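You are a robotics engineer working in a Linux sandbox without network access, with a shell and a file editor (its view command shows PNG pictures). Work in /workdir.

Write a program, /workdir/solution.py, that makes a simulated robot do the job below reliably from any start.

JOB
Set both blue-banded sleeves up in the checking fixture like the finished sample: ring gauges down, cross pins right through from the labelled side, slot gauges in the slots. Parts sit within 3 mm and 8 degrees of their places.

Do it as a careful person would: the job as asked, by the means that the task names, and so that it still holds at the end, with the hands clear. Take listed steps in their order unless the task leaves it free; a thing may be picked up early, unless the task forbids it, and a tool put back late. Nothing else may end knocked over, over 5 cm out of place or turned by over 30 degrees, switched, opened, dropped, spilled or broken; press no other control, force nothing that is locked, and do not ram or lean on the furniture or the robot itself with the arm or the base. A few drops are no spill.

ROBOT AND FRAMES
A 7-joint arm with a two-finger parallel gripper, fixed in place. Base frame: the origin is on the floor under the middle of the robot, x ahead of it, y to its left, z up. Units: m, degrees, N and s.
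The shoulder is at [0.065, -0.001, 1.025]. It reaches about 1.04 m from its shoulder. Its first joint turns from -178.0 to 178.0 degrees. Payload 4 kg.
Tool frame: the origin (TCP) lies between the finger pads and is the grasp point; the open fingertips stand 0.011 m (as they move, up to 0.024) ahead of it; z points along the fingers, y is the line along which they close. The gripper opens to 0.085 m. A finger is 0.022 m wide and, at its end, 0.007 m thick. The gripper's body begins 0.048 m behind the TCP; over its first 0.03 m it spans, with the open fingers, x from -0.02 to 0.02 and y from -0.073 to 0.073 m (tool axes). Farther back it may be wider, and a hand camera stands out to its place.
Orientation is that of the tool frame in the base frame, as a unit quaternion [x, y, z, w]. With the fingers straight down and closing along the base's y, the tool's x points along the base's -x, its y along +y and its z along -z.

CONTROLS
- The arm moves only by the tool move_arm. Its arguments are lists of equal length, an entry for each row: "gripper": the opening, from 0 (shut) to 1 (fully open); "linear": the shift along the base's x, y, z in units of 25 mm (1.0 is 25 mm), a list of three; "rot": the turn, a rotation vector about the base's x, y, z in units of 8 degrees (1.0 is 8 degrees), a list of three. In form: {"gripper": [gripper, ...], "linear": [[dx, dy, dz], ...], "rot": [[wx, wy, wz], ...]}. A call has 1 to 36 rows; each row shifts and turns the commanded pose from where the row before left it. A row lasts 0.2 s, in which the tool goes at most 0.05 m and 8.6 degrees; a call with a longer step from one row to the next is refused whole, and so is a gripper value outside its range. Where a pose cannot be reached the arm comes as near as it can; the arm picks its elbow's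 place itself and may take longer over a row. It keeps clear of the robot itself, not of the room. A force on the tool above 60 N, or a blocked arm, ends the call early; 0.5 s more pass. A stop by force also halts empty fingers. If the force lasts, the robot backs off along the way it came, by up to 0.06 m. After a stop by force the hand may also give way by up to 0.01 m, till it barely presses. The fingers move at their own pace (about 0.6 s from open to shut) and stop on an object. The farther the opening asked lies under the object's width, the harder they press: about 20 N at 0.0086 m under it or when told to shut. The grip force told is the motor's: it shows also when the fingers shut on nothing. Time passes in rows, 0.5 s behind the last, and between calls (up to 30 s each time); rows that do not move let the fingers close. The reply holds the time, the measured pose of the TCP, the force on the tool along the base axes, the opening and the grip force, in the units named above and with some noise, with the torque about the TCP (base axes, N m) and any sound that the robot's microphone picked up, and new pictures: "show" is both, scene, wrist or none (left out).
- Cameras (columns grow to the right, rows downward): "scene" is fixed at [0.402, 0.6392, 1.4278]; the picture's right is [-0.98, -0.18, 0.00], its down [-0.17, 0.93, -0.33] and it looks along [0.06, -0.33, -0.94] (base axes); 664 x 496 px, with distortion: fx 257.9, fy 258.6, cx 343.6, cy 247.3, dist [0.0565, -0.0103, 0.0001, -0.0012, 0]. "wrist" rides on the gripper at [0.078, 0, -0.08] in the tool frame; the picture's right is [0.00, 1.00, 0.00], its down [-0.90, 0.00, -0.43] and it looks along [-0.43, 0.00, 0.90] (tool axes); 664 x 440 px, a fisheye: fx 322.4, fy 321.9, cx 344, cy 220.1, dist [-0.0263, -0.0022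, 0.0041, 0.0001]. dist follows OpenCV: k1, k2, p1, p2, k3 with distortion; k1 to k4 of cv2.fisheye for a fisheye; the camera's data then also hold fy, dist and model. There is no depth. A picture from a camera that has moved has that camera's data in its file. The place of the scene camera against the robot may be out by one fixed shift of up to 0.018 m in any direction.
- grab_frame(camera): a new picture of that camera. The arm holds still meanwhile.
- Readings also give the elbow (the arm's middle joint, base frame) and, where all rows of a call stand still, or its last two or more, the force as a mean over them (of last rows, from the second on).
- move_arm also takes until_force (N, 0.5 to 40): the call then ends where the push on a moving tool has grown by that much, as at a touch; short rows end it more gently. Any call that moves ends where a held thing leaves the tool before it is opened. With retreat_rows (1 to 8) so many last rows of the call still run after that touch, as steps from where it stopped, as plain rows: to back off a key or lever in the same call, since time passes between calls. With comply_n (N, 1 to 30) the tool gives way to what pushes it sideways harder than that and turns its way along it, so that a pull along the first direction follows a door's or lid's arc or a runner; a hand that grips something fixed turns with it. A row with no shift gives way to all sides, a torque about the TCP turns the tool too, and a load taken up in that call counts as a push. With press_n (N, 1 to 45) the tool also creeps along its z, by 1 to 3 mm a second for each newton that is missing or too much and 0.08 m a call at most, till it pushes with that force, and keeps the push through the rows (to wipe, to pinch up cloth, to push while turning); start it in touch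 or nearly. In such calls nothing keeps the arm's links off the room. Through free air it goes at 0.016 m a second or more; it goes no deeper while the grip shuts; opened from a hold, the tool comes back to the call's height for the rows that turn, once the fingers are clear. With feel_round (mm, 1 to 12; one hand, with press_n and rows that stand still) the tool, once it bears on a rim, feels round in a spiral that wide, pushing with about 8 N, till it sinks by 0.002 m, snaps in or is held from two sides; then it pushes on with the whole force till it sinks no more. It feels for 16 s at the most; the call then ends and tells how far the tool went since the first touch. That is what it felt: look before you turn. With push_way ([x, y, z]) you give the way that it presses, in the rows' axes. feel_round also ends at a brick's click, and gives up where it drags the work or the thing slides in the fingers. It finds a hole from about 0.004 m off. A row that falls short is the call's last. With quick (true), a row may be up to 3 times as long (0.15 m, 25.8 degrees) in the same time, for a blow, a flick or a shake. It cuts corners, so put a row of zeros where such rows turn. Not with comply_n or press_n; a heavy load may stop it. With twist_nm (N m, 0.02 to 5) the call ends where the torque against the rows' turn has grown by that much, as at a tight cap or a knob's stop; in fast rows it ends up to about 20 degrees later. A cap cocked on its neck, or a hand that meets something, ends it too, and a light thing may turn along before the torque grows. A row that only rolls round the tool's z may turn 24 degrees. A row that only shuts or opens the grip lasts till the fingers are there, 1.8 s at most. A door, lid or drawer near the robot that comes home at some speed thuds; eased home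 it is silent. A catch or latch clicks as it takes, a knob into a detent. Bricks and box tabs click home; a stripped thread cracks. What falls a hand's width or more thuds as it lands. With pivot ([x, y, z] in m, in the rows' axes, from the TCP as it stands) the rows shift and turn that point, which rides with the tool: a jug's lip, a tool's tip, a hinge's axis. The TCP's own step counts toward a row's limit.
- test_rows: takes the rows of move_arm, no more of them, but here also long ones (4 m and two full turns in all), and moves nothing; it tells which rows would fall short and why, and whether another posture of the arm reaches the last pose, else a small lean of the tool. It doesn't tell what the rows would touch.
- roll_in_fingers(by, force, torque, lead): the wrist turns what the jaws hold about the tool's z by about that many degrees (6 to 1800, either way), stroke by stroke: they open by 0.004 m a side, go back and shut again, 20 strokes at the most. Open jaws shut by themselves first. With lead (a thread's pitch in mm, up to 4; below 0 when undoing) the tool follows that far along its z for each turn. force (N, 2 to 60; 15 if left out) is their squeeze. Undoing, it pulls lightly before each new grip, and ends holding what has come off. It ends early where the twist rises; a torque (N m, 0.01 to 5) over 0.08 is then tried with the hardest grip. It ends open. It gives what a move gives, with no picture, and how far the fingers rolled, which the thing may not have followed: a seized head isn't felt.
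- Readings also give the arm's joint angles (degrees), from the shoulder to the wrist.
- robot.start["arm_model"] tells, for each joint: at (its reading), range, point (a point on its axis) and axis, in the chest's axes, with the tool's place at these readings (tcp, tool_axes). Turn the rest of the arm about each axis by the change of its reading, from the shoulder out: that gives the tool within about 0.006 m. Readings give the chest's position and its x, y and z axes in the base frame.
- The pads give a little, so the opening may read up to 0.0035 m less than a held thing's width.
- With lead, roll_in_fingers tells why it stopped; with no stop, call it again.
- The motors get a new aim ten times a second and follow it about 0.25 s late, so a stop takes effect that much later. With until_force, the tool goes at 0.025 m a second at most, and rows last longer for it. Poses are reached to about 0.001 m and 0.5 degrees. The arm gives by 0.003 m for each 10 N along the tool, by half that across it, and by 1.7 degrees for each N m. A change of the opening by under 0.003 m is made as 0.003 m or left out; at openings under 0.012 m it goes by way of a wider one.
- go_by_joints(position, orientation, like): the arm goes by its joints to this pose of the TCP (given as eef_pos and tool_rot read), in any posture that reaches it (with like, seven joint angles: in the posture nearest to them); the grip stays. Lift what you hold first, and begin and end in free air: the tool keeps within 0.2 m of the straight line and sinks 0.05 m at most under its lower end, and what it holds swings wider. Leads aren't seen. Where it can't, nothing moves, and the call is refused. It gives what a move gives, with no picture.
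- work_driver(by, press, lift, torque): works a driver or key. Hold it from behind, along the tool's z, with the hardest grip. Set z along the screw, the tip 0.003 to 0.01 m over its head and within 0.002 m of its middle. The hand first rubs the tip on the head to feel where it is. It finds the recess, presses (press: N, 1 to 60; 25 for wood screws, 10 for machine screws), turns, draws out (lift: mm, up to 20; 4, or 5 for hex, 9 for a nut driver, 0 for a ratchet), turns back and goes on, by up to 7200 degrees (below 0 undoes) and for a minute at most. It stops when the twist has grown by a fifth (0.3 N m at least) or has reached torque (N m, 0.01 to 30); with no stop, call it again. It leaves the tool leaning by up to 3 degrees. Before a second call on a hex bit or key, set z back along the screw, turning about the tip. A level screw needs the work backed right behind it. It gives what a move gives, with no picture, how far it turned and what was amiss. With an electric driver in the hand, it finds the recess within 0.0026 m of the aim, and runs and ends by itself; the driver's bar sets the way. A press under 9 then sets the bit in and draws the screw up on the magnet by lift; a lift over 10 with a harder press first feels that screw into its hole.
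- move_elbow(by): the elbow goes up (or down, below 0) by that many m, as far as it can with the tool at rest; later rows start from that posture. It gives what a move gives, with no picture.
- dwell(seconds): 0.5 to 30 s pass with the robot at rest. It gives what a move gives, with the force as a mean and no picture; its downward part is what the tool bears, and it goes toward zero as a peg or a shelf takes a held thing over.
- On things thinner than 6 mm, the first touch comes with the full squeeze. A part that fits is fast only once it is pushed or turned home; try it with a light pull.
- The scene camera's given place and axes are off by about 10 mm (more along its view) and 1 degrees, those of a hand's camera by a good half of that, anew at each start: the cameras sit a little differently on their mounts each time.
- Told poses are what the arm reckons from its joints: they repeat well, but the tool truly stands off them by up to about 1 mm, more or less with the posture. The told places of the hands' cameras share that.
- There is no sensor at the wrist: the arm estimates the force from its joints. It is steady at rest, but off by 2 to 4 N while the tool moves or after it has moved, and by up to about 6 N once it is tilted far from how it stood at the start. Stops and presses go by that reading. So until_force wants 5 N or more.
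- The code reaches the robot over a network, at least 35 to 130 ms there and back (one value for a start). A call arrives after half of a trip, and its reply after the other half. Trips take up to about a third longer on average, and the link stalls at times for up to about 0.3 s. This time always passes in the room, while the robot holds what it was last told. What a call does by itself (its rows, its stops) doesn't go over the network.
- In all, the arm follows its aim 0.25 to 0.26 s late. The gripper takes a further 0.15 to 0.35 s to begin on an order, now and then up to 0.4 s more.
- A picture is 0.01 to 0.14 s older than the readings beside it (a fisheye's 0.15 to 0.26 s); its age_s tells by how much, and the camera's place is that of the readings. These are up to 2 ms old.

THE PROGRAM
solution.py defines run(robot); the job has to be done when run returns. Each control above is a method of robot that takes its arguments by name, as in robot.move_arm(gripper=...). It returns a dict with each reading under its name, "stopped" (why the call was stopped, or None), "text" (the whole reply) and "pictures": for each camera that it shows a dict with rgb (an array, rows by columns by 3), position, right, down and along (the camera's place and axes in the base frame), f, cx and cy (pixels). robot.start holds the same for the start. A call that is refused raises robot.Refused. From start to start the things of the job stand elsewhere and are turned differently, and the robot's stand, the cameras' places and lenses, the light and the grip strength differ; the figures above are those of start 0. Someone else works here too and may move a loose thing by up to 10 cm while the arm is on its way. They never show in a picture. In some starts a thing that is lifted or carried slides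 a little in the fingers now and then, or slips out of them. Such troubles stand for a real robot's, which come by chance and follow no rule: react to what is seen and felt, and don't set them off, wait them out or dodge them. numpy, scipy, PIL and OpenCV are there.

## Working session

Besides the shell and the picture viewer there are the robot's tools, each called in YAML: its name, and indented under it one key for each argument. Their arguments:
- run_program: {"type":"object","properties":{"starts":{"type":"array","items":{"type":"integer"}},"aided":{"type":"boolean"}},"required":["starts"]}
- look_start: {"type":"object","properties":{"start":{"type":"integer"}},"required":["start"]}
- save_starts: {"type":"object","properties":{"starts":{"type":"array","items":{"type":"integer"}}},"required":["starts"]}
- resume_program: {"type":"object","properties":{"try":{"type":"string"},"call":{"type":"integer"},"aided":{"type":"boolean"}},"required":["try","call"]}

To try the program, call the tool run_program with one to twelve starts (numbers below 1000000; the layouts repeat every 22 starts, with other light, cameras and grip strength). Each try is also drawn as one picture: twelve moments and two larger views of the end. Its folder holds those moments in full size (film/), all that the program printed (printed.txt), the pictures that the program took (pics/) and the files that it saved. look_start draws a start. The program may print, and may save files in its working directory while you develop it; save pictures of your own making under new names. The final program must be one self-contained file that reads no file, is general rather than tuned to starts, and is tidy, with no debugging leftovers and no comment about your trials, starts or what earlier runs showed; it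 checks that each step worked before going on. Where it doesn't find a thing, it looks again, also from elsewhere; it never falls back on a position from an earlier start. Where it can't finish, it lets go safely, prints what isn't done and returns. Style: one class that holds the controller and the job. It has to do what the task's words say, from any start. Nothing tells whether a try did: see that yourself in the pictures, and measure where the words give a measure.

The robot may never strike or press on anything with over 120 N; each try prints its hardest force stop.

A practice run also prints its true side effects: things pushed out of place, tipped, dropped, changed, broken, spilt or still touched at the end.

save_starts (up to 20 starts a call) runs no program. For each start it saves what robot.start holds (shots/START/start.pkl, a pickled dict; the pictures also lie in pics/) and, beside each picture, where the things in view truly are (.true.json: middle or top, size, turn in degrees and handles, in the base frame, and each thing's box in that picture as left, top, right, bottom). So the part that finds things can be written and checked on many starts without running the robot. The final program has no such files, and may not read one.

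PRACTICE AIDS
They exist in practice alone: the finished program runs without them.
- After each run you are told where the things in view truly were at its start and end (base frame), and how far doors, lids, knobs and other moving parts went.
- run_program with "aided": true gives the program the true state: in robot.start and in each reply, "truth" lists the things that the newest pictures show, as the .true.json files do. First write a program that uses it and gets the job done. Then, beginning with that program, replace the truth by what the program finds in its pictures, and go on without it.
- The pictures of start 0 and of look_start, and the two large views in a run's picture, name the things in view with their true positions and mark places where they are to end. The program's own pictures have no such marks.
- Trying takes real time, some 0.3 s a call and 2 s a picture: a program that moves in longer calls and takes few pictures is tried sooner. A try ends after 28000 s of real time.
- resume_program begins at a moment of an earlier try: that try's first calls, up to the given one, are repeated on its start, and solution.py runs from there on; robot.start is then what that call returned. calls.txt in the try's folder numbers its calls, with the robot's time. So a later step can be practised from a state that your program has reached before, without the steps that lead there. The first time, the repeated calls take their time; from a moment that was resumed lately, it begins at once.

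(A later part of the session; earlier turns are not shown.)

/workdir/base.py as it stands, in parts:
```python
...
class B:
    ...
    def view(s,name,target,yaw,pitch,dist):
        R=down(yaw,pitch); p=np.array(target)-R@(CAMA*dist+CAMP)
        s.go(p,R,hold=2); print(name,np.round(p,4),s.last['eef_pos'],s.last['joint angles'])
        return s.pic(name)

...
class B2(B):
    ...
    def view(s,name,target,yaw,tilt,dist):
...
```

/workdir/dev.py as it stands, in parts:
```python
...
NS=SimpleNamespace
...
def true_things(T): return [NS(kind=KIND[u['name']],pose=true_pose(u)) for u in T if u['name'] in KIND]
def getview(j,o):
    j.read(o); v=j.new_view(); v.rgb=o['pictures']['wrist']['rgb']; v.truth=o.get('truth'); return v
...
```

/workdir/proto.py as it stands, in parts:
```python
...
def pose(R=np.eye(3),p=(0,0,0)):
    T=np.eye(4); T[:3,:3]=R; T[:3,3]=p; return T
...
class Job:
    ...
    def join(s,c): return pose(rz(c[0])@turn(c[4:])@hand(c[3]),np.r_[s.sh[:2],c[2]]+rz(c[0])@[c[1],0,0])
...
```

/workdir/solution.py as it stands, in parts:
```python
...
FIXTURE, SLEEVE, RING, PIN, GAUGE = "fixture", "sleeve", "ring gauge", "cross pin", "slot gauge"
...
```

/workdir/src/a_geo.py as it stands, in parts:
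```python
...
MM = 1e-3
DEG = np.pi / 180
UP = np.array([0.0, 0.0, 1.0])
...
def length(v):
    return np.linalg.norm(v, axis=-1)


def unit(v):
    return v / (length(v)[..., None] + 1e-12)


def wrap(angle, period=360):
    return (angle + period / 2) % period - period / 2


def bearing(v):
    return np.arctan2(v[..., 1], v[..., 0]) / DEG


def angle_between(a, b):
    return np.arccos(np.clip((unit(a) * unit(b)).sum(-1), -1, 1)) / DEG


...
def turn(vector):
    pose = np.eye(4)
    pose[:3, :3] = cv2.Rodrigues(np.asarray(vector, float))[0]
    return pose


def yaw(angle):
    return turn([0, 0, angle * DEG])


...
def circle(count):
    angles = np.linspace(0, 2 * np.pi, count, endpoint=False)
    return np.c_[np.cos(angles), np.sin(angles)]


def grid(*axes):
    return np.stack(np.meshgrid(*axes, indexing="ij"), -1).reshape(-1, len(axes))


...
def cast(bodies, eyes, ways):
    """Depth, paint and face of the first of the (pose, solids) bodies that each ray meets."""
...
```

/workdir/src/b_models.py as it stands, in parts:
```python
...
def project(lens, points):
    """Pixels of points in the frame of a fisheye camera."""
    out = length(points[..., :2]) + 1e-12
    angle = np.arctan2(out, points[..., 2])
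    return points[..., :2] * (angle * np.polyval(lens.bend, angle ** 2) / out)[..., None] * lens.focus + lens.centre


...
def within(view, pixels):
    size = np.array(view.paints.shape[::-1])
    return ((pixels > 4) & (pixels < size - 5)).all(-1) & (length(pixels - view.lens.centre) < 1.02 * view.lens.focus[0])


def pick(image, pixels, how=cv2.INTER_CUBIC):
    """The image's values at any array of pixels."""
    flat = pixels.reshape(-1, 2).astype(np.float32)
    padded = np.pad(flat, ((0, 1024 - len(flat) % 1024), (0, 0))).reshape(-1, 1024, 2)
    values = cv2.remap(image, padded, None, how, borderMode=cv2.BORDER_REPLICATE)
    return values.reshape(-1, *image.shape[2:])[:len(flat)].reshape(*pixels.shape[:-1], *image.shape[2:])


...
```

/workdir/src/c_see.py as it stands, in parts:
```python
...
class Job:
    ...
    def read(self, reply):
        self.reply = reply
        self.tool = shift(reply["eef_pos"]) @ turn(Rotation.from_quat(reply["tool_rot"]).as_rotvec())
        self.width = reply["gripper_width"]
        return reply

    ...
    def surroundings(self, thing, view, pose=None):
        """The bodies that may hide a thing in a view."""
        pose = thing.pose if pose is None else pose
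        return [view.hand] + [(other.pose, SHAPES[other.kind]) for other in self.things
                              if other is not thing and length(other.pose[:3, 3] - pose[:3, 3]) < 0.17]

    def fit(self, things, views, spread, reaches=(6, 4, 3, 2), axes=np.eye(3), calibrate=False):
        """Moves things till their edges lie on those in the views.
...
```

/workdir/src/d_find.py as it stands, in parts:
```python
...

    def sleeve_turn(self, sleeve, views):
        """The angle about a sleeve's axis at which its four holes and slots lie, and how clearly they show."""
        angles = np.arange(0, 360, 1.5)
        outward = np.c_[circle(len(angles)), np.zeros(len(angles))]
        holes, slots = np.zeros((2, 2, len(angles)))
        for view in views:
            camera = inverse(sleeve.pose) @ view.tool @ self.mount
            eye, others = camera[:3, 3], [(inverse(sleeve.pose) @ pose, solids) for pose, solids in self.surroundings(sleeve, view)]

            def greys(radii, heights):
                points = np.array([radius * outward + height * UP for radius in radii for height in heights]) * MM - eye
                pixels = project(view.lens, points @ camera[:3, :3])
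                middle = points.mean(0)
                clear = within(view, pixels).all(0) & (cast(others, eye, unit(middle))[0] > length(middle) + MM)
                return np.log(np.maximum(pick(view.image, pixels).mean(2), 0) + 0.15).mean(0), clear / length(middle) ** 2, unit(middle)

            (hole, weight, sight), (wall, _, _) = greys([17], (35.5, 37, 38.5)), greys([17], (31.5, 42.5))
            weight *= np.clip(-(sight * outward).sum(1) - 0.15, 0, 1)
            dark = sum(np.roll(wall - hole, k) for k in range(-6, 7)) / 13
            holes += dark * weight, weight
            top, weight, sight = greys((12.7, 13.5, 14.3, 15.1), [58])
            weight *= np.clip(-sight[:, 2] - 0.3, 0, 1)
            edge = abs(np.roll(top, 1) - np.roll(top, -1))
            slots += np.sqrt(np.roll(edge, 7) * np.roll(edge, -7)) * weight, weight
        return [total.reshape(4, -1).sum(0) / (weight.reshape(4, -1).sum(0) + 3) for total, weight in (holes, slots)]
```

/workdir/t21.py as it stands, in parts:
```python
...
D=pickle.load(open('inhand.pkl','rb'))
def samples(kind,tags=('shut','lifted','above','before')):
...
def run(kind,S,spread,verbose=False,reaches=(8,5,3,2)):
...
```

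View /workdir/v/a.png

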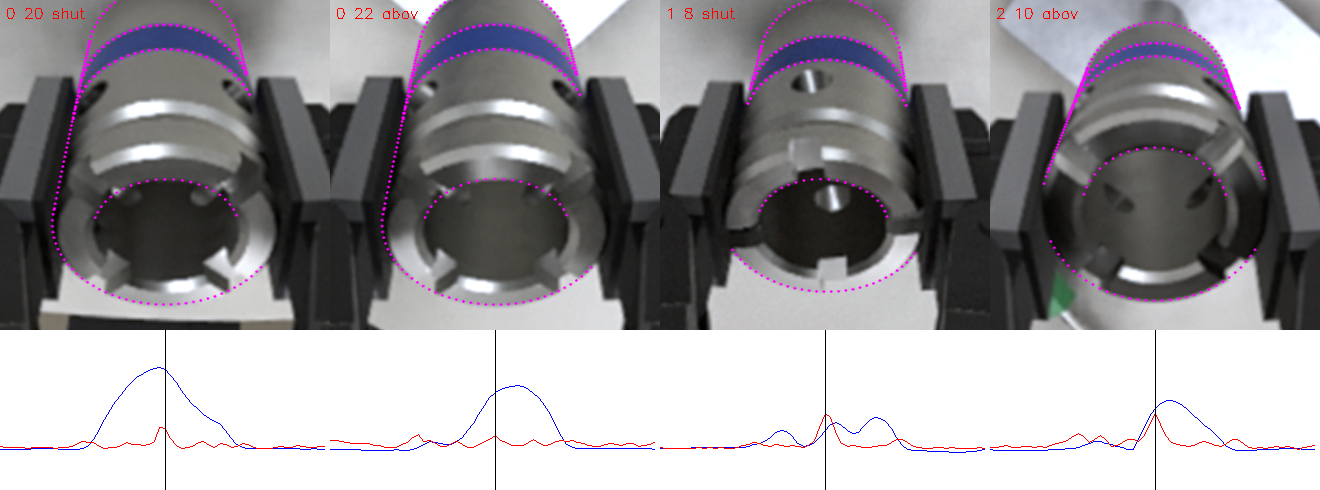

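```bash
cd /workdir; python3 - <<'E'
s=open('src/d_find.py').read()
a=s.index('    def sleeve_turn')
s=s[:a]+'''    def notches(self, sleeve, view):
        """How well a view shows the rims of a sleeve's four holes and slots, for each degree of a quarter turn."""
        hole, slot = circle(16), grid((-1, 1), (12.5, 13.5, 14.5, 15.5))
        sides = []
        for beside in (-0.4, 0.4):
            across, height = (3.7 + beside) * hole.T
            sides.append(MM * np.r_[np.c_[np.sqrt(17 ** 2 - across ** 2), across, 37 + height],
                                    np.c_[slot[:, 1], slot[:, 0] * (2.5 + beside), np.full(len(slot), 58)]])
        turns = np.array([(sleeve.pose @ yaw(angle))[:3, :3].T for angle in range(360)])
        camera = view.tool @ self.mount
        sights = np.array(sides)[:, None] @ turns + sleeve.pose[:3, 3] - camera[:3, 3]
        pixels = project(view.lens, sights @ camera[:3, :3])
        greys = np.log(np.maximum(pick(view.image, pixels).mean(-1), 0) + 0.1)
        ways, far = unit(sights[0]), length(sights[0])
        facing = -(np.repeat(np.eye(3)[[0, 2]], (len(hole), len(slot)), 0) @ turns * ways).sum(-1)
        free = cast(self.surroundings(sleeve, view), camera[:3, 3], ways.reshape(-1, 3))[0].reshape(far.shape)
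        weights = np.clip(2 * facing - 0.3, 0, 1) * within(view, pixels[0]) * (free > far + MM)
        edges = np.sqrt(abs(greys[0] - greys[1]))
        return ((edges - (edges * weights).sum() / (weights.sum() + 1)) * weights).reshape(4, 90, -1).sum((0, 2))
'''
open('src/d_find.py','w').write(s)
E
cat > t24.py <<'E'
from t21 import *
sp=np.array([.4*MM,1*MM,4*MM,.3*DEG,1*DEG,0.3*DEG])
S=samples(SLEEVE); R=run(SLEEVE,S,sp,reaches=(5,3,2)); out=[]
for (j,v,G,tr) in S:
    t=v.t; x=j.notches(t,v); k=x.argmax(); second=np.roll(x,-k)[8:-8].max()
    out.append('%s %.0f: %.1f %.1f/%.1f'%(v.name,angle_between(v.tool[:3,2],-UP),wrap(k+bearing(t.pose[:3,0])-bearing(tr[:3,0]),90),x.max(),second))
for i in range(0,len(out),3): print(' | '.join(out[i:i+3]))
# seated views
for d,(M,b,V,st) in D.items():
    j=Job(NS(start=st)); j.mount=M; j.bench=b; out=[]
    for k in [k for k in sorted(V) if V[k][0] in('hover','open','away')][:6]:
        v=getview(j,V[k][1]); TT=true_things(v.truth); t=min([u for u in TT if u.kind==SLEEVE],key=lambda u:length(u.pose[:2,3]-j.tool[:2,3])); tr=t.pose.copy(); j.things=[]
        j.fit([t],[v],lambda _:np.array([3*MM,3*MM,1*MM,0,0,0])); x=j.notches(t,v); k_=x.argmax()
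        out.append('%s %d %.1f/%.1f'%(V[k][0],wrap(k_,90),x.max(),np.roll(x,-k_)[8:-8].max()))
    print(d,' | '.join(out))
E
python3 t24.py
```

```text
0 8 shut 28: -0.0 2.3/2.2 | 0 9 lift 28: -0.0 7.7/3.8 | 0 10 abov 28: -0.1 7.9/3.7
0 20 shut 0: -1.0 11.9/3.5 | 0 21 lift 0: -0.0 13.0/3.4 | 0 22 abov 0: -0.0 8.8/2.4
1 8 shut 0: 0.0 13.5/4.1 | 1 9 lift 0: 0.0 13.9/4.1 | 1 10 abov 0: -0.3 12.0/3.4
1 19 shut 0: -0.0 18.1/5.0 | 1 20 lift 0: 0.0 16.6/4.6 | 1 21 abov 0: 0.1 14.1/2.8
2 8 shut 16: -0.0 13.1/4.5 | 2 9 lift 15: 0.0 12.5/4.4 | 2 10 abov 15: -0.2 9.2/3.8
2 20 shut 0: -0.0 13.9/4.0 | 2 21 lift 0: -0.0 13.9/3.9 | 2 22 abov 0: -0.1 15.2/3.8
3 8 shut 0: -0.0 17.1/4.2 | 3 9 lift 0: 0.2 16.7/5.4 | 3 10 abov 0: 0.2 21.0/7.0
3 19 shut 8: -0.0 14.6/4.3 | 3 20 lift 8: 0.0 15.5/4.5 | 3 21 abov 7: -0.0 15.6/4.6
4 8 shut 0: 0.0 16.1/2.8 | 4 9 lift 0: 0.0 14.7/2.9 | 4 10 abov 0: -0.1 16.1/3.3
4 19 shut 19: -0.0 14.7/3.8 | 4 20 lift 19: -0.0 15.1/3.9 | 4 21 abov 20: 0.2 10.3/3.7
5 8 shut 0: -1.0 13.4/3.0 | 5 9 lift 0: -1.0 12.3/3.8 | 5 10 abov 0: -0.9 13.1/3.1
5 23 shut 0: 0.0 13.7/3.5 | 5 24 lift 0: 0.0 15.4/4.6 | 5 25 abov 0: -0.0 12.3/3.2
6 8 shut 0: -0.0 17.4/4.0 | 6 9 lift 0: -0.0 15.3/2.4 | 6 10 abov 0: 0.0 16.7/3.2
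6 19 shut 21: -2.0 7.3/2.8 | 6 20 lift 21: 0.1 7.8/3.3 | 6 21 abov 21: 0.9 12.8/4.4
007_start0 hover 1 3.9/1.5 | open 1 3.3/1.2 | away 2 3.0/1.3 | hover 0 7.6/2.7 | open -1 12.0/4.6 | away -1 7.6/2.6
008_start1 hover 1 7.1/2.5 | open 0 14.5/2.2 | away 0 6.2/1.6 | hover 0 7.5/2.1 | open 0 14.6/2.6 | away 0 6.3/1.6
008_start2 hover 0 4.5/2.1 | open 0 8.1/3.1 | away 0 5.5/2.2 | hover 0 7.8/2.6 | open 0 17.3/4.2 | away 0 8.4/2.4
008_start3 hover 0 9.1/3.0 | open 1 21.5/5.1 | away 0 8.1/2.1 | hover 0 8.3/3.1 | open 0 13.6/3.6 | away 0 7.3/3.5
008_start4 hover 1 6.8/2.6 | open 0 19.7/4.8 | away 0 11.7/3.5 | hover 0 3.8/2.2 | open 0 9.6/2.7 | away 1 4.8/2.6
008_start5 hover -1 5.2/1.3 | open -1 17.2/3.4 | away 0 7.5/2.0 | hover 0 5.6/1.3 | open 0 13.7/2.3 | away 0 4.6/1.3
008_start6 hover 0 6.5/1.6 | open 0 18.2/2.4 | away 1 6.2/1.3 | hover 0 2.5/1.3 | open 0 8.1/2.9 | away 1 5.7/3.1
```

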